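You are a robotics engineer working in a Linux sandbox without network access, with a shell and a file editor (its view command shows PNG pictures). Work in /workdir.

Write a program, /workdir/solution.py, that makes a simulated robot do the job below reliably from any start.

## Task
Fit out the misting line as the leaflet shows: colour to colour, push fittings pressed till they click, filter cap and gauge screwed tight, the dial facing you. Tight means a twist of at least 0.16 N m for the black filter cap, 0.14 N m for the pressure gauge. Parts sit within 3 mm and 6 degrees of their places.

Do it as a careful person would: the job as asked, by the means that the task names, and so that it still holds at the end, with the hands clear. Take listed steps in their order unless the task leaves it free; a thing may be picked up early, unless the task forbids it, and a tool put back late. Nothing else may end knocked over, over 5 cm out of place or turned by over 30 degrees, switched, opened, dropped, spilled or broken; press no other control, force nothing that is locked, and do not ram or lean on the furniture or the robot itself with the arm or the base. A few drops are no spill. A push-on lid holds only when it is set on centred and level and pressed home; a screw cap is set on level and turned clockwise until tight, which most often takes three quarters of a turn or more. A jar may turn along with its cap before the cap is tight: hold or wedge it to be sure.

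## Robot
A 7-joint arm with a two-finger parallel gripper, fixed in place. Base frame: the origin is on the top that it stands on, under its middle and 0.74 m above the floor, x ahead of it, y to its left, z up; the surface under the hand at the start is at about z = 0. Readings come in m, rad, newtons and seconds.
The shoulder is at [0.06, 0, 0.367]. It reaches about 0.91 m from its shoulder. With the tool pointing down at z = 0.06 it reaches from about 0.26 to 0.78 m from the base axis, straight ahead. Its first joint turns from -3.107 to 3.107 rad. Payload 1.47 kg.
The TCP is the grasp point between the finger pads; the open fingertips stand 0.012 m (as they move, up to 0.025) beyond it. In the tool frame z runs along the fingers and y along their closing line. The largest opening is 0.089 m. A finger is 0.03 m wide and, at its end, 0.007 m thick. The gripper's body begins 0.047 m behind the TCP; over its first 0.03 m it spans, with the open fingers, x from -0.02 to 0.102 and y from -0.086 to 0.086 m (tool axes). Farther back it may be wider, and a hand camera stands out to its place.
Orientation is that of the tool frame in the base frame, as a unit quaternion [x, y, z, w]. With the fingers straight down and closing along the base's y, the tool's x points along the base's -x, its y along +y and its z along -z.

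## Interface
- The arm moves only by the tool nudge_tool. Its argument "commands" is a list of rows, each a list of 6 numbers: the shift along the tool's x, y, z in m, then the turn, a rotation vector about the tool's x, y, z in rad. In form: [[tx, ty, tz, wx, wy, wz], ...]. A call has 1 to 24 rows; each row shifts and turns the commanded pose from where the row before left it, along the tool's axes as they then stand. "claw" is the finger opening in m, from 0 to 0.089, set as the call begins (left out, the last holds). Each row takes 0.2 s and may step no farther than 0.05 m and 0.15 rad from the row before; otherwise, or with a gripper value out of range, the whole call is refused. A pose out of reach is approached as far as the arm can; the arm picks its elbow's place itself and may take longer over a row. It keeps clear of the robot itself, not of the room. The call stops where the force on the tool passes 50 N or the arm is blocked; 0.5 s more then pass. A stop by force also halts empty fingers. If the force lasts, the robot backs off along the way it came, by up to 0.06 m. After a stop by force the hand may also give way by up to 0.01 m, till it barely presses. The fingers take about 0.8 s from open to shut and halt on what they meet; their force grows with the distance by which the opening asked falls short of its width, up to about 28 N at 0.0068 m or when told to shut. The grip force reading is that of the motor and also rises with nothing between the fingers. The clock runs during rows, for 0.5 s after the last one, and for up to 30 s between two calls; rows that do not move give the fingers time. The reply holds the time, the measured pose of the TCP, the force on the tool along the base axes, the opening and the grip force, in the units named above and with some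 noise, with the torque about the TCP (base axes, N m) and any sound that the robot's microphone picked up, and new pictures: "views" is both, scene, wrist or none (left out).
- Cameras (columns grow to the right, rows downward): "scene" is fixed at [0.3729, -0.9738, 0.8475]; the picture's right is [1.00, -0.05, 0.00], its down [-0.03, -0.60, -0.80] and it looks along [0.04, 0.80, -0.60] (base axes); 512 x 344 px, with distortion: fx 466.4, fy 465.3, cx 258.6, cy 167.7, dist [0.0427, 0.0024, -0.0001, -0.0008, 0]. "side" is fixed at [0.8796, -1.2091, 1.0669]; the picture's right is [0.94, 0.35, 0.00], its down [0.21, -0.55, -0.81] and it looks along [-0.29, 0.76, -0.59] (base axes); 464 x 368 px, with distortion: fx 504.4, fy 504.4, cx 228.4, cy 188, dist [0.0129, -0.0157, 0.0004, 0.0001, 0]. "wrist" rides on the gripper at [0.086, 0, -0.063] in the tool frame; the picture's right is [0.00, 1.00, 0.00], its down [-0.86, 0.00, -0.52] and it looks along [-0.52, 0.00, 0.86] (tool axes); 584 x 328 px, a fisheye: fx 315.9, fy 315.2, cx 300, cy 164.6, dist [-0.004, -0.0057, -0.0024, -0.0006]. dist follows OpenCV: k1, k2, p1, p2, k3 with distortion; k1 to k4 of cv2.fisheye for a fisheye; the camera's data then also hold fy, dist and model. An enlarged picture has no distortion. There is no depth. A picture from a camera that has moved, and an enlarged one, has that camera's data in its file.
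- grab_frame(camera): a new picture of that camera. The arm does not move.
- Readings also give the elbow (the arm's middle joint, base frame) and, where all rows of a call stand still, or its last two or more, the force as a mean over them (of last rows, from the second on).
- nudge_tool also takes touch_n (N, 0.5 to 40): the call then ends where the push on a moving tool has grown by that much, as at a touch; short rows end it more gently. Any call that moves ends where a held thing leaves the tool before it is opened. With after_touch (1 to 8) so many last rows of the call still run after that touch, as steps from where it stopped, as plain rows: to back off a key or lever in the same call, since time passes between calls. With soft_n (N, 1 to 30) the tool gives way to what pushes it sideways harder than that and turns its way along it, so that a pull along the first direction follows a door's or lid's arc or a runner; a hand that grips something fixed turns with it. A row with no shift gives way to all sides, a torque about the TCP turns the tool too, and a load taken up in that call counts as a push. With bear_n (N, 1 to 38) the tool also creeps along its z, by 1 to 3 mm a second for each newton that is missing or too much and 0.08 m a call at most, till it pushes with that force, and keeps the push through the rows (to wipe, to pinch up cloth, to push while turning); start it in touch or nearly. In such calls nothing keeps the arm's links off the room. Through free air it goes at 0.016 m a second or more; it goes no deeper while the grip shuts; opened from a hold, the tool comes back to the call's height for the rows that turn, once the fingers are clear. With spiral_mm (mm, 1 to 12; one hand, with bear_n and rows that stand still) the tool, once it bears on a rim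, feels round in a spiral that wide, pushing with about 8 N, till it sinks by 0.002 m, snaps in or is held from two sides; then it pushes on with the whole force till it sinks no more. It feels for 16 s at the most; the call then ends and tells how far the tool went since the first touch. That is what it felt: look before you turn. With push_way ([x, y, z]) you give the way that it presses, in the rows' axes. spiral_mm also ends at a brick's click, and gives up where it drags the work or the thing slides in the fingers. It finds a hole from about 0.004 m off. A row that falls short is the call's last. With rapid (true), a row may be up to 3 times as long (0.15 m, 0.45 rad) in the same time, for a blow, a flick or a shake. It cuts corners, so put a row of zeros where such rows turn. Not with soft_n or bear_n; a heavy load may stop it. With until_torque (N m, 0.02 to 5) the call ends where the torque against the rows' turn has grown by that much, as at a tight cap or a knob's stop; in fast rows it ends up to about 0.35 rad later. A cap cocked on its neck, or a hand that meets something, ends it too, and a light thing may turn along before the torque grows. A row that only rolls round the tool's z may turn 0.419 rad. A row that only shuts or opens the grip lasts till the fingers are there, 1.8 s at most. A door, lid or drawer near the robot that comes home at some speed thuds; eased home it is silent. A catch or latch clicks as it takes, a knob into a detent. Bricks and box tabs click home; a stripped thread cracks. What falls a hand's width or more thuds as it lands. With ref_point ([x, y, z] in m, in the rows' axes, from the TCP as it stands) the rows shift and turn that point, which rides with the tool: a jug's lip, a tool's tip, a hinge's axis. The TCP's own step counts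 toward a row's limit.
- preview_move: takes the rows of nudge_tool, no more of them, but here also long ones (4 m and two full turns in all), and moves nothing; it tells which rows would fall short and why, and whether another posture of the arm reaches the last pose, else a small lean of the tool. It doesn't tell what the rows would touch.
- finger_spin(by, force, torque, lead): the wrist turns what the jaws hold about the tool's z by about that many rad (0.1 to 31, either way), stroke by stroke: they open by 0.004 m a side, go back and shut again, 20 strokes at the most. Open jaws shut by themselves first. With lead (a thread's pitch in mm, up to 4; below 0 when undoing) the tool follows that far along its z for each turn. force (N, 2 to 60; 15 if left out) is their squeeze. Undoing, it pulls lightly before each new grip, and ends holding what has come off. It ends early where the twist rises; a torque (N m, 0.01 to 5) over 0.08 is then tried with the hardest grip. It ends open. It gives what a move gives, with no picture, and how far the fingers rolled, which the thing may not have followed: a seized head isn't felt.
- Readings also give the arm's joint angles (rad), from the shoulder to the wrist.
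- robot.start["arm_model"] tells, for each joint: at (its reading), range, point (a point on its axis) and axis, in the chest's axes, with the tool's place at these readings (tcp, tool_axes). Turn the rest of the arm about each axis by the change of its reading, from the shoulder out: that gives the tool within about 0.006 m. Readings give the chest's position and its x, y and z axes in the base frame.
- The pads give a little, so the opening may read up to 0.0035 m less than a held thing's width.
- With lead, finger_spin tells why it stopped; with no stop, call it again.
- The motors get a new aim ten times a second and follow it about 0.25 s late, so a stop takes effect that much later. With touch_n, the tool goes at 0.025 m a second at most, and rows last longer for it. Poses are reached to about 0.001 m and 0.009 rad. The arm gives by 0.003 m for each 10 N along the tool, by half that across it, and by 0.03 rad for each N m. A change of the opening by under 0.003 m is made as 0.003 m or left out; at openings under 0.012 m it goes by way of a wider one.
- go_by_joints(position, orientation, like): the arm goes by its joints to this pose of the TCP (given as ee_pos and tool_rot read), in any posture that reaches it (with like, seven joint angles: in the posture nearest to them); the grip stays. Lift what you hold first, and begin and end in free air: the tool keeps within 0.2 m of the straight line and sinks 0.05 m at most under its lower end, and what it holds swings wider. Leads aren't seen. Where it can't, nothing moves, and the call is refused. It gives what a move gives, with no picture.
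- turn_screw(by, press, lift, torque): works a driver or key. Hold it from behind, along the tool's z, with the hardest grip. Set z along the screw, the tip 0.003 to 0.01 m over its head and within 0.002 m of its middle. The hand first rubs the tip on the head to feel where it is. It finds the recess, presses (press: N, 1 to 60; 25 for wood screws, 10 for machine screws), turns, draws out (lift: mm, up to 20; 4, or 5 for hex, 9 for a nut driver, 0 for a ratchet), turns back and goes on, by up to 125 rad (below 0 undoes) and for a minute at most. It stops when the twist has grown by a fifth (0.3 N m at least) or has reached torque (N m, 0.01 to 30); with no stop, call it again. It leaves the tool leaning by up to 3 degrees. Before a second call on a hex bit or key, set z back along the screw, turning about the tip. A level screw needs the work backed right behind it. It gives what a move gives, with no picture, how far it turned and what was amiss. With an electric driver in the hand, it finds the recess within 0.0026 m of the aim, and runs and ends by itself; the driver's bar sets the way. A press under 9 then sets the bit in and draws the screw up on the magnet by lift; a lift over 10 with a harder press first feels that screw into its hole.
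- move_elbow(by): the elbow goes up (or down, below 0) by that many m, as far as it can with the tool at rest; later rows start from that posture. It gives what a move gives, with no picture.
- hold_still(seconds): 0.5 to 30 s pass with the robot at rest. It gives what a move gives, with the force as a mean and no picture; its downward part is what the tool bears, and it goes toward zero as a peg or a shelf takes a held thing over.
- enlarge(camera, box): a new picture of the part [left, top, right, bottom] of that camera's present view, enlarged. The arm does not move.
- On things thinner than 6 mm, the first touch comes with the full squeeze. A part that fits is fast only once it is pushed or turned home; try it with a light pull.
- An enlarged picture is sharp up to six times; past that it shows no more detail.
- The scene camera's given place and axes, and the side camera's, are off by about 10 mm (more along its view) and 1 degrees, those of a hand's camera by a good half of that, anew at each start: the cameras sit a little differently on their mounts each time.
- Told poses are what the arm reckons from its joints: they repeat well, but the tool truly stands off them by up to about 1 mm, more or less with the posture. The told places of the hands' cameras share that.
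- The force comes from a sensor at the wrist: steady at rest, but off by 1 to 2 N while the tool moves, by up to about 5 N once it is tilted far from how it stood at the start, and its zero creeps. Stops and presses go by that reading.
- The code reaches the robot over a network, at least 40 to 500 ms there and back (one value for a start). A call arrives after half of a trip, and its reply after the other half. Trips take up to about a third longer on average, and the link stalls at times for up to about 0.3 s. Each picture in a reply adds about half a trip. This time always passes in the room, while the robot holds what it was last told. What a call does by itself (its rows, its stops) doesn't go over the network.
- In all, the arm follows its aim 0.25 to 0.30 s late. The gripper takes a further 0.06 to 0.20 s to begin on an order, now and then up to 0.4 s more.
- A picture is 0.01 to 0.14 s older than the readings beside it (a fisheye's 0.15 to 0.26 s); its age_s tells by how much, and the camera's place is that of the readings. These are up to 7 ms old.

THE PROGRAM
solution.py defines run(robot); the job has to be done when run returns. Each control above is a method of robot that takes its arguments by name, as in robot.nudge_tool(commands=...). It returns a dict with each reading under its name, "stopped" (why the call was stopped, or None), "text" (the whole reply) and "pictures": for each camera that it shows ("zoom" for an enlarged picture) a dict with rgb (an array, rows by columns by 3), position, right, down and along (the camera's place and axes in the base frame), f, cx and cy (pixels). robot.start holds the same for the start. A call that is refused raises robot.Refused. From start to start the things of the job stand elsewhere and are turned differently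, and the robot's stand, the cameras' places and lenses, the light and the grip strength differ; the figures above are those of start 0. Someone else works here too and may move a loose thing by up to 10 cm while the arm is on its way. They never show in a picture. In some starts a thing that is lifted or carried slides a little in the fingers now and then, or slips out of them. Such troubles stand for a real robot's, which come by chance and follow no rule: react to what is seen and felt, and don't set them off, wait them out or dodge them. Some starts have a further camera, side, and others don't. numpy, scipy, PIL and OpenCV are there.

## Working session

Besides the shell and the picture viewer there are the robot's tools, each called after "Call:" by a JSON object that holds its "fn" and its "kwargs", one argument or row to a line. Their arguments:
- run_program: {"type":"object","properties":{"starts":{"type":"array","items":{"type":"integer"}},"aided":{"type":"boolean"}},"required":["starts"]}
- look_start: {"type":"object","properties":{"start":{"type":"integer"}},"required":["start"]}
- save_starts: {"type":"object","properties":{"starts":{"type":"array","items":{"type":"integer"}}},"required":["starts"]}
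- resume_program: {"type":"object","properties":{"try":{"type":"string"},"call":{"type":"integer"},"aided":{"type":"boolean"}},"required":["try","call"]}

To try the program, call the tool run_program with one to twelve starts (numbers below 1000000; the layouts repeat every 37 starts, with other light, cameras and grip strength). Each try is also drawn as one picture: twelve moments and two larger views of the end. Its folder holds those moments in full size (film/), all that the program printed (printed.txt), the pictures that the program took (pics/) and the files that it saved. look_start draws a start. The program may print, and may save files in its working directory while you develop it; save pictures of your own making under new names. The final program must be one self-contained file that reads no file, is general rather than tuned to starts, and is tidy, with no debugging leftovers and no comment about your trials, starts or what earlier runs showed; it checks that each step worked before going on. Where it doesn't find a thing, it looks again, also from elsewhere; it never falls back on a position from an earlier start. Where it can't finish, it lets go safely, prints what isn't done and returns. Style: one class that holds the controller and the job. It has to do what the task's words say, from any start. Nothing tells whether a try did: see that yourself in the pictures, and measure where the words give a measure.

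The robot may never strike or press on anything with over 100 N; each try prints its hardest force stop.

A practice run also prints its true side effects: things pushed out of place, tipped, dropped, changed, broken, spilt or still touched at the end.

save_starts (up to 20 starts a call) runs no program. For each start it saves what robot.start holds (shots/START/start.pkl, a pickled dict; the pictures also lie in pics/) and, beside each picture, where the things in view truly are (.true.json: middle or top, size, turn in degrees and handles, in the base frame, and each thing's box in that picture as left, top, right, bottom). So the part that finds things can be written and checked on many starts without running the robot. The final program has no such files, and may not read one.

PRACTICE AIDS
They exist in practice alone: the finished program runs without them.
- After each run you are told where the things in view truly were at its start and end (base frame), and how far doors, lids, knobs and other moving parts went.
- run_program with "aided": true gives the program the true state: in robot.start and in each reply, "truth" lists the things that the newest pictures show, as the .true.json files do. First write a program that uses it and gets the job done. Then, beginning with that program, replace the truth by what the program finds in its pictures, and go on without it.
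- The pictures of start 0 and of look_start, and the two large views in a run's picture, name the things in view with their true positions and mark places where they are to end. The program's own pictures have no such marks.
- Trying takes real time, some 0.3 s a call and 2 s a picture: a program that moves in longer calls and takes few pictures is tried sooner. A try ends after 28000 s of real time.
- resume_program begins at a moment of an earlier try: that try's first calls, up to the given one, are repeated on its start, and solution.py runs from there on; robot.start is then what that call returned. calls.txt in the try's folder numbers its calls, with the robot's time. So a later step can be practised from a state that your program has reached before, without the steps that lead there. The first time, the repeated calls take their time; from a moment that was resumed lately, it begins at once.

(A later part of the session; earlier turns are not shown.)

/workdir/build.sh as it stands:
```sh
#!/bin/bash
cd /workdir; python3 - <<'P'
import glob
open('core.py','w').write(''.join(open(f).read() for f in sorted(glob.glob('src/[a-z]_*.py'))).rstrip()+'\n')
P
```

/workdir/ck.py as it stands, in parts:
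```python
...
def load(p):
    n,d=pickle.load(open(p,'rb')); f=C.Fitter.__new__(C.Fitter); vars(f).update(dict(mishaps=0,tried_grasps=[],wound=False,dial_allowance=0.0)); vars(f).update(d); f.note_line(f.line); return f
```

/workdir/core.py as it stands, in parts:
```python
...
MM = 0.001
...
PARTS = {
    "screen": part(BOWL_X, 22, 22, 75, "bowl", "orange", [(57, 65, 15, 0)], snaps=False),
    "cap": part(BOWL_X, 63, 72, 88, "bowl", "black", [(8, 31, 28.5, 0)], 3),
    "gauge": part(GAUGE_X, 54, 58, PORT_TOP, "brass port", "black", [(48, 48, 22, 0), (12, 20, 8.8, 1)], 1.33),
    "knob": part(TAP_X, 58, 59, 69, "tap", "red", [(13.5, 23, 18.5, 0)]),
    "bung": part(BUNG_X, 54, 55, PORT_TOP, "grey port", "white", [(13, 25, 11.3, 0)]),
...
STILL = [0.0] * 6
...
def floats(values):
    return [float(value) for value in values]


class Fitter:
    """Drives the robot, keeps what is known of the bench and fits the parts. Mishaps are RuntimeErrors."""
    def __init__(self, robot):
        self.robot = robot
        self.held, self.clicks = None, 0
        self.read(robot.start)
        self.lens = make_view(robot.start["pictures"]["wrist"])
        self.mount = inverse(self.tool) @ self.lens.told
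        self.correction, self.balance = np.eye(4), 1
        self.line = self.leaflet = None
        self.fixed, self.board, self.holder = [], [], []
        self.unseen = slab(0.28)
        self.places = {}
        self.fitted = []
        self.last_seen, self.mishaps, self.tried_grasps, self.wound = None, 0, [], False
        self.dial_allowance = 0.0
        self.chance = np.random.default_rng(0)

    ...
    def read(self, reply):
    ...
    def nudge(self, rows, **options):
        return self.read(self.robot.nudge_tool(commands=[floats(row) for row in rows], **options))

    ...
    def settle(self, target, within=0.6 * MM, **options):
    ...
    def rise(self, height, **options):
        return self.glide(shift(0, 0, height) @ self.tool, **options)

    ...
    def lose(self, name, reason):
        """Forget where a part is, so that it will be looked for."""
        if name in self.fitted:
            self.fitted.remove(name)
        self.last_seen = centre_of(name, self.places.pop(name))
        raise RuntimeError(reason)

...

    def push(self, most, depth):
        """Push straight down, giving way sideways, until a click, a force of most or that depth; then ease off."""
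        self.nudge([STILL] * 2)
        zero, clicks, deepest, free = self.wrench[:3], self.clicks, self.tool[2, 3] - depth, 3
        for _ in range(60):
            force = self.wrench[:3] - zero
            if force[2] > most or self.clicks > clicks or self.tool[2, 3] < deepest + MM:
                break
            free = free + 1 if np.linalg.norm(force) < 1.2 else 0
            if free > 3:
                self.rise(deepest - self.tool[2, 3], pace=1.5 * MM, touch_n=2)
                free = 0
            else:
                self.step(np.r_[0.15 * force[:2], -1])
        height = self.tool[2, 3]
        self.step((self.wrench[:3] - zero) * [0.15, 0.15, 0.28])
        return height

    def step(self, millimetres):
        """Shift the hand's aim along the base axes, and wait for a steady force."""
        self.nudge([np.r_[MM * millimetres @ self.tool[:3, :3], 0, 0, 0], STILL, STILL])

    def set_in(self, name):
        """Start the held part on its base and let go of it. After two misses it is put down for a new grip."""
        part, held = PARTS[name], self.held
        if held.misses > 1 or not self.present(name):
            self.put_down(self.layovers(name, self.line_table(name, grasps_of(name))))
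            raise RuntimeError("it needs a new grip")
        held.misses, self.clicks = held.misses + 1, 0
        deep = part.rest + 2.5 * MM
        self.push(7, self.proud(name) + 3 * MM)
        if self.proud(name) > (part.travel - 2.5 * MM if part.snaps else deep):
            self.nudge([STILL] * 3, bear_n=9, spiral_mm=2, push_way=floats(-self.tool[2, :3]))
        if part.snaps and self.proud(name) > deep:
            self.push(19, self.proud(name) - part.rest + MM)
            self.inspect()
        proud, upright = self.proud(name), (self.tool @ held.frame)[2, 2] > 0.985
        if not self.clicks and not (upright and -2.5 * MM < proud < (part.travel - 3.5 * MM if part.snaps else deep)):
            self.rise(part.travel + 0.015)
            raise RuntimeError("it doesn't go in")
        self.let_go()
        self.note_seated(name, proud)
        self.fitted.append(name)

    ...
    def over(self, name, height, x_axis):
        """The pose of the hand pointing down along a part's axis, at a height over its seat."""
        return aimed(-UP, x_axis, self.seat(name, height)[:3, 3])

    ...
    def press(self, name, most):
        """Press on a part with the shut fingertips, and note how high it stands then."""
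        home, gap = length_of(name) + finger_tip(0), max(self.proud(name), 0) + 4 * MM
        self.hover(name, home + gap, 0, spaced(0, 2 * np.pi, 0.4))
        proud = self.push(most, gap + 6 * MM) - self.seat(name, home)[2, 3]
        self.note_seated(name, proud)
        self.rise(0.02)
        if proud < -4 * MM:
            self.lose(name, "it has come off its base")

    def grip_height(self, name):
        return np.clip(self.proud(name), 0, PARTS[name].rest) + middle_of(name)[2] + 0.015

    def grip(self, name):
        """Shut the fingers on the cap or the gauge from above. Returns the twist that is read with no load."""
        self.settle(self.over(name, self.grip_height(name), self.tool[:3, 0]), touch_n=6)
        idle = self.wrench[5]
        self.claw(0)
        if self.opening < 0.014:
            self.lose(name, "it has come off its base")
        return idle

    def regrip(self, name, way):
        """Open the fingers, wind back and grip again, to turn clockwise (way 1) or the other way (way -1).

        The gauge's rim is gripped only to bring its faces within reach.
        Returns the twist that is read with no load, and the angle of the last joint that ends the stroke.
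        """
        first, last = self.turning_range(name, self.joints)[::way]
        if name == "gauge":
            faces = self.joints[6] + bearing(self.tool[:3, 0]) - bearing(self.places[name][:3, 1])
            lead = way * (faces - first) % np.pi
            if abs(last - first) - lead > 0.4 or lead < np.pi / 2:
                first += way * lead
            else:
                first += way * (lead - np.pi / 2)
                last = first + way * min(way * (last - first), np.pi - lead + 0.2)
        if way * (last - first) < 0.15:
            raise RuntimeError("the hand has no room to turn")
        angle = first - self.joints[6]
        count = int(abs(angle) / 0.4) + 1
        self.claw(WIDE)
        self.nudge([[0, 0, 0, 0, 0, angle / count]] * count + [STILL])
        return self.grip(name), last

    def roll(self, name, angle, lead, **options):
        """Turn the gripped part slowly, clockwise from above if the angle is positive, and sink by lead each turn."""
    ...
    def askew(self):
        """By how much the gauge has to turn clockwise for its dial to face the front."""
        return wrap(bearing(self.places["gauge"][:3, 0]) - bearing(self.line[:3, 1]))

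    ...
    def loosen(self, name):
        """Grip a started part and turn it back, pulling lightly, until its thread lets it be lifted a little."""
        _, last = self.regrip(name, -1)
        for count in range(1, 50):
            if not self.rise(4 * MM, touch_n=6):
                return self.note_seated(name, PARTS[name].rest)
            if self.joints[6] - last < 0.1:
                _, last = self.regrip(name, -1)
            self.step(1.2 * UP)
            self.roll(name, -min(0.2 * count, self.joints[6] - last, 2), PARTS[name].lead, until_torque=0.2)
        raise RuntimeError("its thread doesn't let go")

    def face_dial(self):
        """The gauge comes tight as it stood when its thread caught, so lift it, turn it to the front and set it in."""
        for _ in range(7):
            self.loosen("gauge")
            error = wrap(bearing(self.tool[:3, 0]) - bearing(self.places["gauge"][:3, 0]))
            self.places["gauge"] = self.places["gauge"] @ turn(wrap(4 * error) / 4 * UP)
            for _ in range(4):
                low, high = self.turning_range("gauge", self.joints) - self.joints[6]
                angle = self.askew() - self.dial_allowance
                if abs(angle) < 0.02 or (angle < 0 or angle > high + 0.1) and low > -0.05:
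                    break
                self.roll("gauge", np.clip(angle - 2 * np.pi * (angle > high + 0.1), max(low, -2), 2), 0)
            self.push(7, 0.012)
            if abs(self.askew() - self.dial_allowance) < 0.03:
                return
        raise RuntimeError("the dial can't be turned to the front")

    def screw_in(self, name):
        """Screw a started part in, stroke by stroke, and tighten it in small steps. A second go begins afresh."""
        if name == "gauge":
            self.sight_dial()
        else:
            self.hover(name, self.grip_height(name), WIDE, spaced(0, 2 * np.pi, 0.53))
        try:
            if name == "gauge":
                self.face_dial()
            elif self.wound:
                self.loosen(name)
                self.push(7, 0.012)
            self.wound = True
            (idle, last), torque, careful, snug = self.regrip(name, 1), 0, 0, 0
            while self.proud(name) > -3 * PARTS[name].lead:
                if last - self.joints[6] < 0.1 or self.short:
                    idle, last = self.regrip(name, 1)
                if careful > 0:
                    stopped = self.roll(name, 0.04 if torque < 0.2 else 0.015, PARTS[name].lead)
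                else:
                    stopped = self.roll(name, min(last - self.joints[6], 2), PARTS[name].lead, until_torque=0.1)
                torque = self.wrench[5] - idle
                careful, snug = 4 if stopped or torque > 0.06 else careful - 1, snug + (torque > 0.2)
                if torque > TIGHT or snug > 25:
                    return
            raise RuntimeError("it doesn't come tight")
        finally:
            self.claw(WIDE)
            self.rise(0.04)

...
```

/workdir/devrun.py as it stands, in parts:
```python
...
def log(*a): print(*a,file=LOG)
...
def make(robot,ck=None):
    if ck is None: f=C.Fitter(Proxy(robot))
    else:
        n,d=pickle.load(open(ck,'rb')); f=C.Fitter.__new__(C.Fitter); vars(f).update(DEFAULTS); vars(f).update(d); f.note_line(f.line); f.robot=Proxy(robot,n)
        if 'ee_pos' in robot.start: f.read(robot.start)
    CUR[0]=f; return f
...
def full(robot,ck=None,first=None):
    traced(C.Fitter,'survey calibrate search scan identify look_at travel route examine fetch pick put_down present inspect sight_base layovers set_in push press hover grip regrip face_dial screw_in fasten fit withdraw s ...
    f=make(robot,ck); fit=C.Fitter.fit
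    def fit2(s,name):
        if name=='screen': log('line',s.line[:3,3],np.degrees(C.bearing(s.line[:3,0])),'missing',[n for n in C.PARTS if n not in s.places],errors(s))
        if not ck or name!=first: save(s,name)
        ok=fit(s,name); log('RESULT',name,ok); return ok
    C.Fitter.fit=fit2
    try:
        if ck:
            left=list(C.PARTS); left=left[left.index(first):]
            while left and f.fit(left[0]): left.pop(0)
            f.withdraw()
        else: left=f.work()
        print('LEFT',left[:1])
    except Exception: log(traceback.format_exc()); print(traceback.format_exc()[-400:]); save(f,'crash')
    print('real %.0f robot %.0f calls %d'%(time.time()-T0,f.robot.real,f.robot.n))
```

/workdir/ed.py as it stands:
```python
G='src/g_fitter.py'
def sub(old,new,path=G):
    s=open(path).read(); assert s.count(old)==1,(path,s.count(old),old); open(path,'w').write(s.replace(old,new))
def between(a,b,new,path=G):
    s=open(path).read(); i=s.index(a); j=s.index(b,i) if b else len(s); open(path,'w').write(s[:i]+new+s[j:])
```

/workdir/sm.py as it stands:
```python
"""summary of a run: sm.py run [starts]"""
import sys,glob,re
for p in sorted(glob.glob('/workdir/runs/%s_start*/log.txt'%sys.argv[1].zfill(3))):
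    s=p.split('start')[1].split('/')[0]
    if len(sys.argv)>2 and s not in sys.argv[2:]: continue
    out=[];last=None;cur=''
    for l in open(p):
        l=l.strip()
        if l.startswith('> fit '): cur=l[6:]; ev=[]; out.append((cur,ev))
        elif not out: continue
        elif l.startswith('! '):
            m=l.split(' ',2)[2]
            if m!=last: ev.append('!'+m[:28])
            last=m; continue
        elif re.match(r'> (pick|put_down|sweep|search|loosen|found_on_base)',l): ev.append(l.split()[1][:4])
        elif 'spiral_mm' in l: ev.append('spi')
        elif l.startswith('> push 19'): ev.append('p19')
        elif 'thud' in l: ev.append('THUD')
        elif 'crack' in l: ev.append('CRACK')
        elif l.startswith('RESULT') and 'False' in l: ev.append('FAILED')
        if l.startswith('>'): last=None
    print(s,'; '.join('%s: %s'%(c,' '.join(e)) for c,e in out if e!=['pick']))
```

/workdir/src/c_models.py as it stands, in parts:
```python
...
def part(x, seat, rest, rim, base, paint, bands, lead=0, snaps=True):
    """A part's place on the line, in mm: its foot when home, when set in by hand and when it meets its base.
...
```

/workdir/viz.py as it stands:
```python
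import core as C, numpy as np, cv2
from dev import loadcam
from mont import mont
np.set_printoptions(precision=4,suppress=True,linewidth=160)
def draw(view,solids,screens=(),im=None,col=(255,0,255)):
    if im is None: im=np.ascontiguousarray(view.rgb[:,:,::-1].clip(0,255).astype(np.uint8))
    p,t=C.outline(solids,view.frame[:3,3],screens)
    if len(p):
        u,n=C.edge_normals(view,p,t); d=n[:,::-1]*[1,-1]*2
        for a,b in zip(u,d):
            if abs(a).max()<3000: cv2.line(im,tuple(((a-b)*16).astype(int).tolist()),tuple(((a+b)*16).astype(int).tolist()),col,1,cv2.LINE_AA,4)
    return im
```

```bash
cd /workdir && cat > e4.py <<'E'
from ed import *
between("    def push(self, most, depth):","    def step(",'''    def tare(self):
        """Note what the wrist reads with no load."""
        self.nudge([STILL] * 2)
        self.idle = self.wrench

    def push(self, most, depth):
        """Push straight down, giving way sideways, until a click, a force of most or that depth; then ease off."""
        clicks, deepest, free = self.clicks, self.tool[2, 3] - depth, 3
        for _ in range(60):
            force = (self.wrench - self.idle)[:3]
            if force[2] > most or self.clicks > clicks or self.tool[2, 3] < deepest + MM:
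                break
            free = free + 1 if np.linalg.norm(force) < 1.2 else 0
            if free > 3:
                self.rise(deepest - self.tool[2, 3], pace=1.5 * MM, touch_n=2)
                free = 0
            else:
                self.step(np.r_[0.15 * force[:2], -1])
        height = self.tool[2, 3]
        self.step((self.wrench - self.idle)[:3] * [0.15, 0.15, 0.28])
        return height

''')
sub('''        self.push(7, self.proud(name) + 3 * MM)
        if self.proud(name) > (part.travel - 2.5 * MM if part.snaps else deep):
            self.nudge([STILL] * 3, bear_n=9, spiral_mm=2, push_way=floats(-self.tool[2, :3]))
''','''        self.tare()
        self.push(7, self.proud(name) + 3 * MM)
        if self.proud(name) > (part.travel - 2 * MM if part.snaps else deep):
            self.nudge([STILL] * 3, bear_n=9, spiral_mm=2, push_way=floats(-self.tool[2, :3]))
            self.nudge([STILL] * 2)
''')
sub('''        proud = self.push(most, gap + 6 * MM)''','''        self.tare()
        proud = self.push(most, gap + 6 * MM)''')
sub('''        """Shut the fingers on the cap or the gauge from above. Returns the twist that is read with no load."""
        self.settle(self.over(name, self.grip_height(name), self.tool[:3, 0]), touch_n=6)
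        idle = self.wrench[5]
''','''        """Shut the fingers on the cap or the gauge from above."""
        self.settle(self.over(name, self.grip_height(name), self.tool[:3, 0]), touch_n=6)
        self.tare()
''')
sub('''            self.lose(name, "it has come off its base")
        return idle
''','''            self.lose(name, "it has come off its base")
''')
sub("Returns the twist that is read with no load, and the angle of the last joint that ends the stroke.","Returns the angle of the last joint that ends the stroke.")
sub("        return self.grip(name), last\n","        self.grip(name)\n        return last\n")
sub("        _, last = self.regrip(name, -1)\n        for","        last = self.regrip(name, -1)\n        for")
sub("                _, last = self.regrip(name, -1)\n","                last = self.regrip(name, -1)\n")
sub("(idle, last), torque, careful, snug =","last, torque, careful, snug =")
sub("idle, last = self.regrip(name, 1)","last = self.regrip(name, 1)")
sub("torque = self.wrench[5] - idle","torque = (self.wrench - self.idle)[5]")
sub('''            self.push(7, 0.012)
            if abs(self.askew()''','''            self.restart()
            if abs(self.askew()''')
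sub('''                self.loosen(name)
                self.push(7, 0.012)
''','''                self.loosen(name)
                self.restart()
''')
sub('''    def face_dial(self):''','''    def restart(self):
        """Press the lifted part down until its thread catches."""
        self.tare()
        self.push(7, 0.012)

    def face_dial(self):''')
sub("        self.held, self.clicks = None, 0\n        self.read(robot.start)\n","        self.held, self.clicks = None, 0\n        self.read(robot.start)\n        self.idle = self.wrench\n")
E
python3 e4.py && ./build.sh && python3 - <<'E'
s=open('/workdir/devrun.py').read()
s=s.replace("""    f=make(robot,ck); fit=C.Fitter.fit
""","""    f=make(robot,ck); fit=C.Fitter.fit; push=C.Fitter.push
    def push2(s,*a):
        r=push(s,*a)
        if s.held: log('= in %.1f'%(1000*(C.PARTS[s.held.name].travel-s.proud(s.held.name))),s.held.name,a[0])
        return r
    C.Fitter.push=push2
""")
open('/workdir/devrun.py','w').write(s)
E
python3 -c "import core"
```

```text
(no output)
```

Call:
{"fn": "run_program", "kwargs": {
  "starts": [35,11,12,19,21,23,0,31],
  "aided": true
}}

```text
start 35: the program ran to its end; ended at 1388 s after 806 calls; force stops 0; side effects: none; picture: runs/029_start35/film.png
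truly, at the start (base frame, m): filter screen middle [0.422, -0.037, 0.033], turned 158.0 degrees; black filter cap middle [0.298, 0.099, 0.016], turned 99.0 degrees; pressure gauge middle [0.304, -0.37, 0.014], turned -112.0 degrees; red tap knob middle [0.421, -0.156, 0.013], turned -14.0 degrees; white bung middle [0.13, -0.145, 0.013], turned -171.0 degrees; blue riser middle [0.344, -0.17, 0.046], turned -88.0 degrees; yellow riser middle [0.345, -0.22, 0.056], turned -88.0 degrees; green riser middle [0.342, -0.12, 0.066], turned -88.0 degrees; blue check valve middle [0.088, -0.305, 0.013], turned 103.0 degrees; yellow check valve middle [0.435, -0.377, 0.013], turned -5.0 degrees; green check valve middle [0.415, -0.264, 0.013], turned -167.0 degrees; blue mist nozzle middle [0.337, -0.603, 0.009], turned -82.0 degrees; yellow mist nozzle middle [0.078, -0.434, 0.009], turned -43.0 degrees; green mist nozzle middle [0.378, -0.421, 0.009], turned -22.0 degrees; riser holder middle [0.345, -0.21, 0.011], turned -88.0 degrees; misting leaflet middle [0.582, -0.2, 0.133], turned -90.0 degrees
truly, at the end (base frame, m): filter screen middle [0.233, -0.035, 0.055], turned 23.0 degrees; black filter cap middle [0.233, -0.035, 0.086], turned -130.0 degrees; pressure gauge middle [0.304, -0.37, 0.014], turned -112.0 degrees; red tap knob middle [0.421, -0.156, 0.013], turned -14.0 degrees; white bung middle [0.13, -0.145, 0.013], turned -171.0 degrees; blue riser middle [0.344, -0.17, 0.046], turned -88.0 degrees; yellow riser middle [0.345, -0.22, 0.056], turned -88.0 degrees; green riser middle [0.342, -0.12, 0.066], turned -88.0 degrees; blue check valve middle [0.088, -0.305, 0.013], turned 103.0 degrees; yellow check valve middle [0.435, -0.377, 0.013],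 turned -5.0 degrees; green check valve middle [0.415, -0.264, 0.013], turned -167.0 degrees; blue mist nozzle middle [0.337, -0.603, 0.009], turned -82.0 degrees; yellow mist nozzle middle [0.078, -0.434, 0.009], turned -43.0 degrees; green mist nozzle middle [0.378, -0.421, 0.009], turned -22.0 degrees; bung holder middle [0.198, 0.1, 0.01], turned -90.0 degrees; riser holder middle [0.345, -0.21, 0.011], turned -88.0 degrees
cap: the hand has no room to turn
cap: the hand has no room to turn
cap: the hand has no room to turn
cap: the hand has no room to turn
cap: the hand has no room to turn
cap: the hand has no room to turn
cap: the hand has no room to turn
cap: the hand has no room to turn
cap: the hand has no room to turn
cap: the hand has no room to turn
cap: the hand has no room to turn
cap: the hand has no room to turn
LEFT ['cap']
real 1569 robot 1424 calls 806

start 11: the program ran to its end; ended at 1900 s after 1220 calls; force stops 0; side effects: none; picture: runs/029_start11/film.png
truly, at the start (base frame, m): filter screen middle [0.543, 0.082, 0.033], turned 152.0 degrees; black filter cap middle [0.287, 0.235, 0.016], turned 28.0 degrees; pressure gauge middle [0.551, -0.158, 0.021], turned -112.0 degrees; red tap knob middle [0.259, 0.332, 0.013], turned 3.0 degrees; white bung middle [0.122, 0.246, 0.013], turned -76.0 degrees; blue riser middle [0.419, 0.088, 0.046], turned -56.0 degrees; yellow riser middle [0.447, 0.047, 0.056], turned -56.0 degrees; green riser middle [0.391, 0.13, 0.066], turned -56.0 degrees; blue check valve middle [0.742, -0.238, 0.013], turned -144.0 degrees; yellow check valve middle [0.497, -0.302, 0.013], turned -120.0 degrees; green check valve middle [0.64, -0.113, 0.013], turned 169.0 degrees; blue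 mist nozzle middle [0.576, -0.024, 0.009], turned -138.0 degrees; yellow mist nozzle middle [0.628, -0.195, 0.009], turned -168.0 degrees; green mist nozzle middle [0.324, -0.133, 0.009], turned 125.0 degrees; riser holder middle [0.442, 0.055, 0.011], turned -56.0 degrees
truly, at the end (base frame, m): filter screen middle [0.261, 0.069, 0.055], turned 122.0 degrees; black filter cap middle [0.26, 0.069, 0.079], turned -167.0 degrees; pressure gauge middle [0.352, -0.023, 0.089], turned -45.0 degrees; red tap knob middle [0.306, 0.023, 0.071], turned -11.0 degrees; white bung middle [0.511, -0.182, 0.067], turned 179.0 degrees; blue riser middle [0.398, -0.069, 0.09], turned -84.0 degrees; yellow riser middle [0.437, -0.107, 0.1], turned -86.0 degrees; green riser middle [0.476, -0.146, 0.11], turned -86.0 degrees; blue check valve middle [0.398, -0.069, 0.135], turned -104.0 degrees; yellow check valve middle [0.437, -0.107, 0.155], turned 43.0 degrees; green check valve middle [0.476, -0.146, 0.175], turned -74.0 degrees; blue mist nozzle middle [0.398, -0.069, 0.16], turned 90.0 degrees; yellow mist nozzle middle [0.437, -0.107, 0.18], turned -135.0 degrees; green mist nozzle middle [0.476, -0.146, 0.2], turned -90.0 degrees; riser holder middle [0.442, 0.055, 0.011], turned -56.0 degrees
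yellow nozzle: it doesn't go in
LEFT []
real 2138 robot 1864 calls 1218

start 12: the program ran to its end; ended at 1253 s after 737 calls; force stops 0; side effects: none; picture: runs/029_start12/film.png
truly, at the start (base frame, m): filter screen middle [0.365, 0.327, 0.033], turned 10.0 degrees; black filter cap middle [0.305, 0.283, 0.016], turned -121.0 degrees; pressure gauge middle [0.334, 0.015, 0.022], turned -141.0 degrees; red tap knob middle [0.16, 0.342, 0.013], turned 43.0 degrees; white bung middle [0.294, -0.046, 0.013], turned 12.0 degrees; blue riser middle [0.417, 0.182, 0.046], turned -46.0 degrees; yellow riser middle [0.452, 0.146, 0.056], turned -46.0 degrees; green riser middle [0.383, 0.218, 0.066], turned -46.0 degrees; blue check valve middle [0.433, 0.05, 0.013], turned 97.0 degrees; yellow check valve middle [0.306, -0.121, 0.013], turned -90.0 degrees; green check valve middle [0.34, -0.082, 0.013], turned 131.0 degrees; blue mist nozzle middle [0.77, -0.009, 0.009], turned -37.0 degrees; yellow mist nozzle middle [0.526, 0.003, 0.009], turned 35.0 degrees; green mist nozzle middle [0.538, -0.142, 0.009], turned 80.0 degrees; misting leaflet middle [0.588, 0.305, 0.133], turned -45.0 degrees; riser holder middle [0.445, 0.153, 0.011], turned -46.0 degrees
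truly, at the end (base frame, m): filter screen middle [0.225, 0.175, 0.055], turned 29.0 degrees; black filter cap middle [0.35, 0.156, 0.016], turned -174.0 degrees; pressure gauge middle [0.334, 0.015, 0.022], turned -141.0 degrees; red tap knob middle [0.16, 0.342, 0.013], turned 43.0 degrees; white bung middle [0.294, -0.046, 0.013], turned 12.0 degrees; blue riser middle [0.417, 0.182, 0.046], turned -47.0 degrees; yellow riser middle [0.452, 0.146, 0.056], turned -47.0 degrees; green riser middle [0.383, 0.218, 0.066], turned -47.0 degrees; blue check valve middle [0.433, 0.05, 0.013], turned 97.0 degrees; yellow check valve middle [0.306, -0.121, 0.013], turned -90.0 degrees; green check valve middle [0.34, -0.082, 0.013], turned 131.0 degrees; blue mist nozzle middle [0.77, -0.009, 0.009], turned -37.0 degrees; yellow mist nozzle middle [0.526, 0.003, 0.009], turned 35.0 degrees; green mist nozzle middle [0.538, -0.142, 0.009], turned 80.0 degrees; bung holder middle [0.105, 0.246, 0.01], turned -45.0 degrees; riser holder middle [0.445, 0.153, 0.011], turned -47.0 degrees
cap: the hand has no room to turn
cap: the hand has no room to turn
cap: the hand has no room to turn
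cap: the hand has no room to turn
cap: the hand has no room to turn
cap: the hand has no room to turn
cap: the hand has no room to turn
cap: the hand has no room to turn
cap: the hand has no room to turn
cap: the hand has no room to turn
cap: the hand has no room to turn
cap: the hand has no room to turn
LEFT ['cap']
real 1489 robot 1321 calls 735

start 19: the program ran to its end; ended at 960 s after 352 calls; force stops 0; side effects: none; picture: runs/029_start19/film.png
truly, at the start (base frame, m): filter screen middle [0.336, 0.247, 0.033], turned 53.0 degrees; black filter cap middle [0.248, 0.148, 0.016], turned -142.0 degrees; pressure gauge middle [0.508, -0.127, 0.022], turned -141.0 degrees; red tap knob middle [0.256, 0.321, 0.013], turned 65.0 degrees; white bung middle [0.264, -0.057, 0.013], turned -118.0 degrees; blue riser middle [0.448, 0.095, 0.046], turned -39.0 degrees; yellow riser middle [0.486, 0.063, 0.056], turned -39.0 degrees; green riser middle [0.409, 0.127, 0.066], turned -39.0 degrees; blue check valve middle [0.379, -0.142, 0.013], turned 92.0 degrees; yellow check valve middle [0.608, -0.158, 0.013], turned -9.0 degrees; green check valve middle [0.686, -0.113, 0.013], turned 162.0 degrees; blue mist nozzle middle [0.434, -0.227, 0.009], turned 178.0 degrees; yellow mist nozzle middle [0.664, -0.301, 0.009], turned 134.0 degrees; green mist nozzle middle [0.551, -0.06, 0.009], turned 67.0 degrees; riser holder middle [0.479, 0.07, 0.011], turned -39.0 degrees; misting leaflet middle [0.659, 0.164, 0.133], turned -45.0 degrees
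truly, at the end (base frame, m): filter screen middle [0.295, 0.033, 0.055], turned -142.0 degrees; black filter cap middle [0.296, 0.034, 0.079], turned 44.0 degrees; pressure gauge middle [0.508, -0.127, 0.022], turned -141.0 degrees; red tap knob middle [0.256, 0.321, 0.013], turned 65.0 degrees; white bung middle [0.264, -0.057, 0.013], turned -118.0 degrees; blue riser middle [0.448, 0.095, 0.046], turned -39.0 degrees; yellow riser middle [0.486, 0.063, 0.056], turned -39.0 degrees; green riser middle [0.409, 0.127, 0.066], turned -39.0 degrees; blue check valve middle [0.379, -0.142, 0.013], turned 92.0 degrees; yellow check valve middle [0.608, -0.158, 0.013], turned -9.0 degrees; green check valve middle [0.686, -0.113, 0.013], turned 162.0 degrees; blue mist nozzle middle [0.434, -0.227, 0.009], turned 178.0 degrees; yellow mist nozzle middle [0.664, -0.301, 0.009], turned 134.0 degrees; green mist nozzle middle [0.551, -0.06, 0.009], turned 67.0 degrees; riser holder middle [0.479, 0.07, 0.011], turned -39.0 degrees; misting leaflet middle [0.659, 0.164, 0.133], turned -45.0 degrees
gauge: there is no room for the fingers
gauge: there is no room for the fingers
gauge: there is no room for the fingers
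gauge: there is no room for the fingers
gauge: there is no room for the fingers
gauge: there is no room for the fingers
gauge: there is no room for the fingers
gauge: there is no room for the fingers
gauge: there is no room for the fingers
gauge: there is no room for the fingers
gauge: there is no room for the fingers
gauge: there is no room for the fingers
LEFT ['gauge']
real 1442 robot 795 calls 350

start 21: the program ran to its end; ended at 468 s after 264 calls; force stops 0; side effects: none; picture: runs/029_start21/film.png
truly, at the start (base frame, m): filter screen middle [0.229, 0.254, 0.033], turned 86.0 degrees; black filter cap middle [0.311, 0.363, 0.016], turned -1.0 degrees; pressure gauge middle [0.426, -0.166, 0.021], turned 116.0 degrees; red tap knob middle [0.128, 0.271, 0.013], turned 104.0 degrees; white bung middle [0.163, 0.35, 0.013], turned 135.0 degrees; blue riser middle [0.417, 0.096, 0.046], turned -57.0 degrees; yellow riser middle [0.444, 0.054, 0.056], turned -57.0 degrees; green riser middle [0.39, 0.139, 0.066], turned -57.0 degrees; blue check valve middle [0.687, -0.142, 0.013], turned 96.0 degrees; yellow check valve middle [0.279, -0.087, 0.013], turned -26.0 degrees; green check valve middle [0.212, -0.167, 0.013], turned 151.0 degrees; blue mist nozzle middle [0.28, -0.271, 0.009], turned 100.0 degrees; yellow mist nozzle middle [0.673, -0.245, 0.009], turned 58.0 degrees; green mist nozzle middle [0.515, -0.099, 0.009], turned 117.0 degrees; misting leaflet middle [0.584, 0.213, 0.133], turned -43.0 degrees; bung holder middle [0.069, 0.211, 0.01], turned -45.0 degrees
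truly, at the end (base frame, m): filter screen middle [0.19, 0.14, 0.055], turned -29.0 degrees; black filter cap middle [0.19, 0.14, 0.088], turned 74.0 degrees; pressure gauge middle [0.426, -0.166, 0.021], turned 116.0 degrees; red tap knob middle [0.128, 0.271, 0.013], turned 104.0 degrees; white bung middle [0.163, 0.35, 0.013], turned 135.0 degrees; blue riser middle [0.417, 0.096, 0.046], turned -57.0 degrees; yellow riser middle [0.444, 0.054, 0.056], turned -57.0 degrees; green riser middle [0.39, 0.139, 0.066], turned -57.0 degrees; blue check valve middle [0.687, -0.142, 0.013], turned 96.0 degrees; yellow check valve middle [0.279, -0.087, 0.013], turned -26.0 degrees; green check valve middle [0.212, -0.167, 0.013], turned 151.0 degrees; blue mist nozzle middle [0.28, -0.271, 0.009], turned 100.0 degrees; yellow mist nozzle middle [0.673, -0.245, 0.009], turned 58.0 degrees; green mist nozzle middle [0.515, -0.099, 0.009], turned 117.0 degrees; riser holder middle [0.438, 0.063, 0.011], turned -57.0 degrees; misting leaflet middle [0.584, 0.213, 0.133], turned -43.0 degrees
cap: the hand has no room to turn
cap: the hand has no room to turn
cap: the hand has no room to turn
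cap: the hand has no room to turn
cap: the hand has no room to turn
cap: the hand has no room to turn
cap: the hand has no room to turn
cap: the hand has no room to turn
cap: the hand has no room to turn
cap: the hand has no room to turn
cap: the hand has no room to turn
cap: the hand has no room to turn
LEFT ['cap']
real 566 robot 403 calls 262

start 23: the program ran to its end; ended at 962 s after 396 calls; force stops 0; side effects: none; picture: runs/029_start23/film.png
truly, at the start (base frame, m): filter screen middle [0.413, 0.262, 0.033], turned 162.0 degrees; black filter cap middle [0.519, 0.01, 0.016], turned 83.0 degrees; pressure gauge middle [0.294, 0.059, 0.022], turned -126.0 degrees; red tap knob middle [0.301, 0.349, 0.013], turned 63.0 degrees; white bung middle [0.173, 0.373, 0.013], turned 0.0 degrees; blue riser middle [0.338, 0.228, 0.046], turned -52.0 degrees; yellow riser middle [0.369, 0.188, 0.056], turned -52.0 degrees; green riser middle [0.307, 0.267, 0.066], turned -52.0 degrees; blue check valve middle [0.607, 0.037, 0.013], turned 80.0 degrees; yellow check valve middle [0.328, -0.07, 0.013], turned -128.0 degrees; green check valve middle [0.45, -0.225, 0.013], turned 105.0 degrees; blue mist nozzle middle [0.613, -0.116, 0.009], turned -60.0 degrees; yellow mist nozzle middle [0.616, -0.224, 0.009], turned 174.0 degrees; green mist nozzle middle [0.497, 0.101, 0.009], turned -142.0 degrees; riser holder middle [0.363, 0.196, 0.011], turned -52.0 degrees; misting leaflet middle [0.553, 0.341, 0.133], turned -45.0 degrees
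truly, at the end (base frame, m): filter screen middle [0.189, 0.21, 0.055], turned -108.0 degrees; black filter cap middle [0.19, 0.211, 0.079], turned 112.0 degrees; pressure gauge middle [0.294, 0.059, 0.022], turned -126.0 degrees; red tap knob middle [0.301, 0.349, 0.013], turned 63.0 degrees; white bung middle [0.173, 0.373, 0.013], turned 0.0 degrees; blue riser middle [0.338, 0.228, 0.046], turned -52.0 degrees; yellow riser middle [0.369, 0.188, 0.056], turned -52.0 degrees; green riser middle [0.307, 0.267, 0.066], turned -52.0 degrees; blue check valve middle [0.607, 0.037, 0.013], turned 80.0 degrees; yellow check valve middle [0.328, -0.07, 0.013], turned -128.0 degrees; green check valve middle [0.45, -0.225, 0.013], turned 105.0 degrees; blue mist nozzle middle [0.613, -0.116, 0.009], turned -60.0 degrees; yellow mist nozzle middle [0.616, -0.224, 0.009], turned 174.0 degrees; green mist nozzle middle [0.497, 0.101, 0.009], turned -142.0 degrees; riser holder middle [0.363, 0.196, 0.011], turned -52.0 degrees; misting leaflet middle [0.553, 0.341, 0.133], turned -45.0 degrees
gauge: there is no room for the fingers
gauge: there is no room for the fingers
gauge: there is no room for the fingers
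gauge: there is no room for the fingers
gauge: there is no room for the fingers
gauge: there is no room for the fingers
gauge: there is no room for the fingers
gauge: there is no room for the fingers
gauge: there is no room for the fingers
gauge: there is no room for the fingers
gauge: there is no room for the fingers
gauge: there is no room for the fingers
LEFT ['gauge']
real 1310 robot 788 calls 396

start 0: the program ran to its end; ended at 2065 s after 1383 calls; force stops 0; side effects: none; picture: runs/029_start0/film.png
truly, at the start (base frame, m): filter screen middle [0.322, 0.163, 0.033], turned -127.0 degrees; black filter cap middle [0.311, 0.347, 0.016], turned 86.0 degrees; pressure gauge middle [0.331, 0.011, 0.021], turned -148.0 degrees; red tap knob middle [0.452, 0.231, 0.013], turned -164.0 degrees; white bung middle [0.333, 0.232, 0.013], turned 130.0 degrees; blue riser middle [0.443, 0.13, 0.046], turned -43.0 degrees; yellow riser middle [0.48, 0.096, 0.056], turned -43.0 degrees; green riser middle [0.407, 0.164, 0.066], turned -43.0 degrees; blue check valve middle [0.429, -0.239, 0.013], turned 124.0 degrees; yellow check valve middle [0.625, -0.143, 0.013], turned -10.0 degrees; green check valve middle [0.545, -0.236, 0.013], turned -113.0 degrees; blue mist nozzle middle [0.591, -0.06, 0.009], turned -174.0 degrees; yellow mist nozzle middle [0.71, 0.003, 0.009], turned 9.0 degrees; green mist nozzle middle [0.661, -0.053, 0.009], turned 119.0 degrees; riser holder middle [0.473, 0.103, 0.011], turned -43.0 degrees; misting leaflet middle [0.612, 0.272, 0.133], turned -45.0 degrees
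truly, at the end (base frame, m): filter screen middle [0.261, 0.14, 0.055], turned -126.0 degrees; black filter cap middle [0.26, 0.14, 0.079], turned 177.0 degrees; pressure gauge middle [0.352, 0.048, 0.089], turned -46.0 degrees; red tap knob middle [0.306, 0.094, 0.071], turned -149.0 degrees; white bung middle [0.511, -0.111, 0.067], turned 55.0 degrees; blue riser middle [0.398, 0.002, 0.09], turned -57.0 degrees; yellow riser middle [0.437, -0.037, 0.1], turned -59.0 degrees; green riser middle [0.476, -0.076, 0.11], turned -87.0 degrees; blue check valve middle [0.398, 0.002, 0.135], turned 135.0 degrees; yellow check valve middle [0.437, -0.037, 0.155], turned -134.0 degrees; green check valve middle [0.476, -0.076, 0.175], turned -15.0 degrees; blue mist nozzle middle [0.398, 0.001, 0.16], turned 99.0 degrees; yellow mist nozzle middle [0.437, -0.037, 0.18], turned -123.0 degrees; green mist nozzle middle [0.476, -0.075, 0.2], turned -60.0 degrees; riser holder middle [0.473, 0.103, 0.011], turned -43.0 degrees
blue nozzle: it doesn't go in
blue nozzle: it doesn't go in
blue nozzle: it needs a new grip
yellow nozzle: it doesn't go in
yellow nozzle: it doesn't go in
yellow nozzle: it needs a new grip
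LEFT []
real 2365 robot 2111 calls 1381

start 31: the program ran to its end; ended at 2259 s after 1461 calls; force stops 0; side effects: none; picture: runs/029_start31/film.png
truly, at the start (base frame, m): filter screen middle [0.442, 0.215, 0.033], turned 2.0 degrees; black filter cap middle [0.233, 0.424, 0.016], turned -159.0 degrees; pressure gauge middle [0.491, 0.143, 0.01], turned 39.0 degrees; red tap knob middle [0.115, 0.535, 0.013], turned -52.0 degrees; white bung middle [0.288, 0.206, 0.013], turned -44.0 degrees; blue riser middle [0.375, 0.409, 0.046], turned -2.0 degrees; yellow riser middle [0.425, 0.407, 0.056], turned -2.0 degrees; green riser middle [0.326, 0.411, 0.066], turned -2.0 degrees; blue check valve middle [0.562, 0.119, 0.013], turned 49.0 degrees; yellow check valve middle [0.697, 0.232, 0.013], turned -20.0 degrees; green check valve middle [0.659, 0.374, 0.013], turned 3.0 degrees; blue mist nozzle middle [0.582, 0.437, 0.009], turned 9.0 degrees; yellow mist nozzle middle [0.494, 0.34, 0.009], turned -27.0 degrees; green mist nozzle middle [0.596, 0.393, 0.009], turned -174.0 degrees; bung holder middle [0.1, 0.248, 0.01], turned 0.0 degrees; misting leaflet middle [0.381, 0.604, 0.133], turned -1.0 degrees
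truly, at the end (base frame, m): filter screen middle [0.235, 0.282, 0.055], turned 34.0 degrees; black filter cap middle [0.235, 0.283, 0.079], turned 179.0 degrees; pressure gauge middle [0.365, 0.283, 0.089], turned -3.0 degrees; red tap knob middle [0.3, 0.283, 0.071], turned -82.0 degrees; white bung middle [0.59, 0.283, 0.067], turned -45.0 degrees; blue riser middle [0.43, 0.283, 0.09], turned -17.0 degrees; yellow riser middle [0.485, 0.283, 0.1], turned -18.0 degrees; green riser middle [0.54, 0.283, 0.11], turned -28.0 degrees; blue check valve middle [0.43, 0.283, 0.135], turned 88.0 degrees; yellow check valve middle [0.485, 0.283, 0.155], turned -85.0 degrees; green check valve middle [0.54, 0.283, 0.175], turned -137.0 degrees; blue mist nozzle middle [0.43, 0.283, 0.16], turned -9.0 degrees; yellow mist nozzle middle [0.485, 0.283, 0.18], turned 169.0 degrees; green mist nozzle middle [0.54, 0.283, 0.2], turned 68.0 degrees; riser holder middle [0.415, 0.407, 0.011], turned -2.0 degrees; misting leaflet middle [0.381, 0.604, 0.133], turned -1.0 degrees
screen: it doesn't go in
screen: it has shifted in the fingers
green valve: it has slipped out of the fingers
blue nozzle: there is no room for the fingers
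blue nozzle: it doesn't go in
blue nozzle: it doesn't go in
blue nozzle: it has slipped out of the fingers
yellow nozzle: there is no room for the fingers
yellow nozzle: it had to be slid out into the open
yellow nozzle: it had to be slid out into the open
LEFT []
real 2539 robot 2282 calls 1461
```

```bash
cd /workdir; python3 sm.py 29 | cut -c1-900; T=1 python3 lv.py 29 35 '> screw_in cap' 44 | cut -c1-200; grep -m3 -A0 'out of reach' runs/029_start35/log.txt | cut -c1-400
```

```text
0 gauge: pick put_ pick loos; bung: pick spi p19; blue riser: pick p19; blue nozzle: pick spi p19 !it doesn't go in spi p19 !it doesn't go in put_ !it needs a new grip pick p19; yellow nozzle: pick spi p19 !it doesn't go in spi p19 !it doesn't go in put_ !it needs a new grip pick spi p19; green nozzle: pick spi p19
11 gauge: pick put_ pick loos; knob: pick p19; bung: pick p19; blue riser: pick p19; blue nozzle: pick p19; yellow nozzle: pick spi p19 !it doesn't go in p19; green nozzle: pick p19
12 cap: pick !the hand has no room to turn loos !the hand has no room to turn loos !the hand has no room to turn loos !the hand has no room to turn loos !the hand has no room to turn loos !the hand has no room to turn loos !the hand has no room to turn loos !the hand has no room to turn loos !the hand has no room to turn loos !the hand has no room to turn loos !the hand has no room to turn loos !the hand has no room to turn FAILED
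19 gauge: !there is no room for the fin swee !there is no room for the fin swee !there is no room for the fin swee !there is no room for the fin swee !there is no room for the fin swee !there is no room for the fin swee !there is no room for the fin swee !there is no room for the fin swee !there is no room for the fin swee !there is no room for the fin swee !there is no room for the fin swee !there is no room for the fin FAILED
21 cap: pick !the hand has no room to turn loos !the hand has no room to turn loos !the hand has no room to turn loos !the hand has no room to turn loos !the hand has no room to turn loos !the hand has no room to turn loos !the hand has no room to turn loos !the hand has no room to turn loos !the hand has no room to turn loos !the hand has no room to turn loos !the hand has no room to turn loos !the hand has no room to turn FAILED
23 gauge: !there is no room for the fin swee !there is no room for the fin swee !there is no room for the fin swee !there is no room for the fin swee !there is no room for the fin swee !there is no room for the fin swee !there is no room for the fin swee !there is no room for the fin swee !there is no room for the fin swee !there is no room for the fin swee !there is no room for the fin swee !there is no room for the fin FAILED
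31 screen: pick spi !it doesn't go in !it has shifted in the finger; gauge: pick spi loos; bung: pick p19; blue valve: pick p19; green valve: pick !it has slipped out of the fi sear pick; blue nozzle: pick !there is no room for the fin pick put_ pick p19 !it doesn't go in p19 !it doesn't go in put_ THUD !it has slipped out of the fi sear pick spi p19; yellow nozzle: !there is no room for the fin swee !it had to be slid out into t sear swee !it had to be slid out into t sear pick p19; green nozzle: pick p19
35 cap: pick !the hand has no room to turn loos !the hand has no room to turn loos !the hand has no room to turn loos !the hand has no room to turn loos !the hand has no room to turn loos !the hand has no room to turn loos !the hand has no room to turn loos !the hand has no room to turn loos !the hand has no room to turn loos !the hand has no room to turn loos !the hand has no room to turn loos !the hand has no room to turn FAILED
> screw_in cap
> hover cap 0.03 0.06
#167 n {[9.9,0,-38.8]} [234. -33.3 180.6] F [-0.4,0.4,0.0] [-0.05,-0.04,0.03] op70.3
#168 J [247.1 -58.9 208.6] F [-0.1,0.5,0.2] [-0.05,-0.01,0.0] op70.3
#169 J [232.8 -34.9 182.9] F [-0.2,0.1,0.2] [0.0,-0.04,0.0] op70.3
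#170 n {[-0.2,-0.5,40.2]} [234. -35.5 142.4] F [-0.2,0.3,0.3] [-0.04,-0.03,0.01] op70.3
#171 n {claw: 0.06,[still]} [234.1 -35.5 142.5] F [-0.23,0.42,0.38] [-0.06,-0.03,0.0] op63.6
#172 n {t6,[0.3,0.9,39.8]} [233. -35.2 103.1] F [-0.4,0.5,0.4] [-0.07,-0.05,0.0] op63.6
> regrip cap 1
#173 n {claw: 0.06,[still]} [233. -35.2 103.2] F [-0.28,0.4,0.3] [-0.05,-0.04,0.0] op63.6
#174 n {[0,0,0,0,0,-2839]} [233.4 -34.9 103. ] F [-0.2,0.6,0.4] [-0.09,-0.03,0.0] op63.6
> grip cap
#175 n {t6,[-0.2,0.1,0.1]} [233.4 -35. 103. ] F [-0.4,0.4,0.4] [-0.05,-0.05,-0.01] op63.6
#176 n {[still]} [233.4 -35. 103. ] F [-0.19,0.54,0.44] [-0.07,0.01,-0.01] op63.6
#177 n {claw: 0.0,[still]} [232.8 -35.4 103.3] F [-0.61,0.42,3.25] [0.0,-0.03,-0.01] op54.9
#178 n {until_torque: 0.1,[0,0,1,0,0,2000]} [233.1 -34.8 102.4] F [0.27,4.02,0.64] [0.0,0.01,0.0] op54.9
#179 n {until_torque: 0.1,[0,0,0.5,0,0,1046]} [233.1 -35.1 101.9] F [1.08,3.23,-2.09] [-0.14,-0.29,0.05] op54.9
#180 n {[0,0,0,0,0,40]} [233. -35.3 101.8] F [0.78,2.21,-1.36] [-0.48,-0.16,0.01] op54.9
#181 n {[0,0,0,0,0,40]} [232.8 -35.4 101.9] F [0.57,1.24,-0.52] [-0.42,-0.07,0.01] op54.9
#182 n {[0,0,0,0,0,40]} [232.7 -35.4 101.9] F [0.98,1.29,-1.13] [-0.96,-0.42,0.07] op54.9
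#183 n {[0,0,0,0,0,40]} [232.6 -35.2 101.7] F [1.12,1.6,-1.66] [-0.12,-0.24,0.03] op54.9
#184 n {[0,0,0,0,0,40]} [232.4 -35.2 101.7] F [1.11,2.52,-1.51] [0.66,-0.03,-0.06] op54.9
#185 n {[0,0,0,0,0,40]} [232.4 -35.3 101.6] F [1.16,2.41,-0.87] [-0.55,-0.01,0.01] op54.9
#186 n {[0,0,0,0,0,40]} [232.4 -35.3 101.6] F [0.99,2.47,-1.06] [-0.85,-0.36,0.09] op54.9
#187 n {[0,0,0,0,0,40]} [232.3 -35.2 101.5] F [1.35,3.08,-1.97] [-0.59,-0.22,0.08] op54.9
#188 n {[0,0,0,0,0,40]} [232.3 -35.2 101.5] F [1.0,2.98,-1.73] [0.77,-0.08,-0.04] op54.9
#189 n {[0,0,0,0,0,40]} [232.3 -35.2 101.4] F [1.13,3.42,-1.53] [0.42,-0.01,-0.11] op54.9
#190 n {[0,0,0,0,0,40]} [232.3 -35.2 101.4] F [0.67,4.57,-0.57] [-0.9,-0.2,0.07] op54.9
#191 n {[0,0,0,0,0,40]} [232.2 -35.1 101.4] F [0.4,4.94,-1.43] [0.66,0.11,-0.05] op54.9
> regrip cap 1
! regrip the hand has no room to turn
#192 n {claw: 0.06,[still]} [232.4 -35.5 101. ] F [-0.52,1.6,0.97] [-0.05,-0.06,-0.01] op64.1
#193 n {[0.1,0.4,-40]} [232.6 -34.7 111.8] F [-0.2,0.4,0.4] [-0.05,-0.03,0.0] op64.1 {out of reach,approached as far as the arm can: "row 1 (row 1: the arm would meet the
! screw_in the hand has no room to turn
! fasten the hand has no room to turn
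> fasten cap
> screw_in cap
> hover cap 0.03 0.06
#194 n {[-0.2,-0.5,-120]} [232.8 -34.9 111.8] F [-0.2,0.5,0.2] [-0.08,-0.03,0.0] op64.1 {out of reach,approached as far as the arm can: "row 1 (row 1: the arm would meet 
#195 J [395.7 -56.4 177.4] F [0.2,0.6,1.1] [-0.05,0.07,-0.04] op64.1
#196 J [358. -60.2 247.4] F [0.1,0.2,0.7] [-0.01,0.03,-0.02] op64.1
#197 J [233.1 -34.6 180.8] F [-0.3,0.2,0.5] [-0.02,-0.05,-0.01] op64.1
#198 n {[0.4,-0.3,39.8]} [233.5 -35.7 141.1] F [-0.1,0.3,0.5] [-0.04,-0.03,0.0] op64.1
#199 n {claw: 0.06,[still]} [233.6 -35.6 141.2] F [-0.24,0.29,0.62] [-0.05,-0.03,0.0] op64.1
  #193 t322 nudge {'sum': [0.1, 0.4, -40.0, 0.0, 0.0, 0.0]} [232.6 -34.7 111.8] F [-0.2, 0.4, 0.4] [-0.05, -0.03, 0.0] op 0.0641  {'out of reach, approached as far as the arm can': "row 1 (row 1: the arm would meet the robot's body; short by 0.011 m and 0.0 rad)"}
--
  #194 t323 nudge {'sum': [-0.2, -0.5, -120.0, 0.0, 0.0, 0.0]} [232.8 -34.9 111.8] F [-0.2, 0.5, 0.2] [-0.08, -0.03, 0.0] op 0.0641  {'out of reach, approached as far as the arm can': "row 1 (row 1: the arm would meet the robot's body; short by 0.024 m and 0.0 rad)"}
--
  #239 t406 nudge {'until_torque': 0.1, 'sum': [0.0, 0.0, 0.4, 0.0, 0.0, 900.0]} [232.4 -35.4 103.3] F [1.0, 4.1, -5.0] [-0.34, 0.08, 0.01] op 0.056  {'out of reach, approached as far as the arm can': "row 4 (row 4: the arm would meet the robot's body; short by 0.0 m and 0.087 rad)"}
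```

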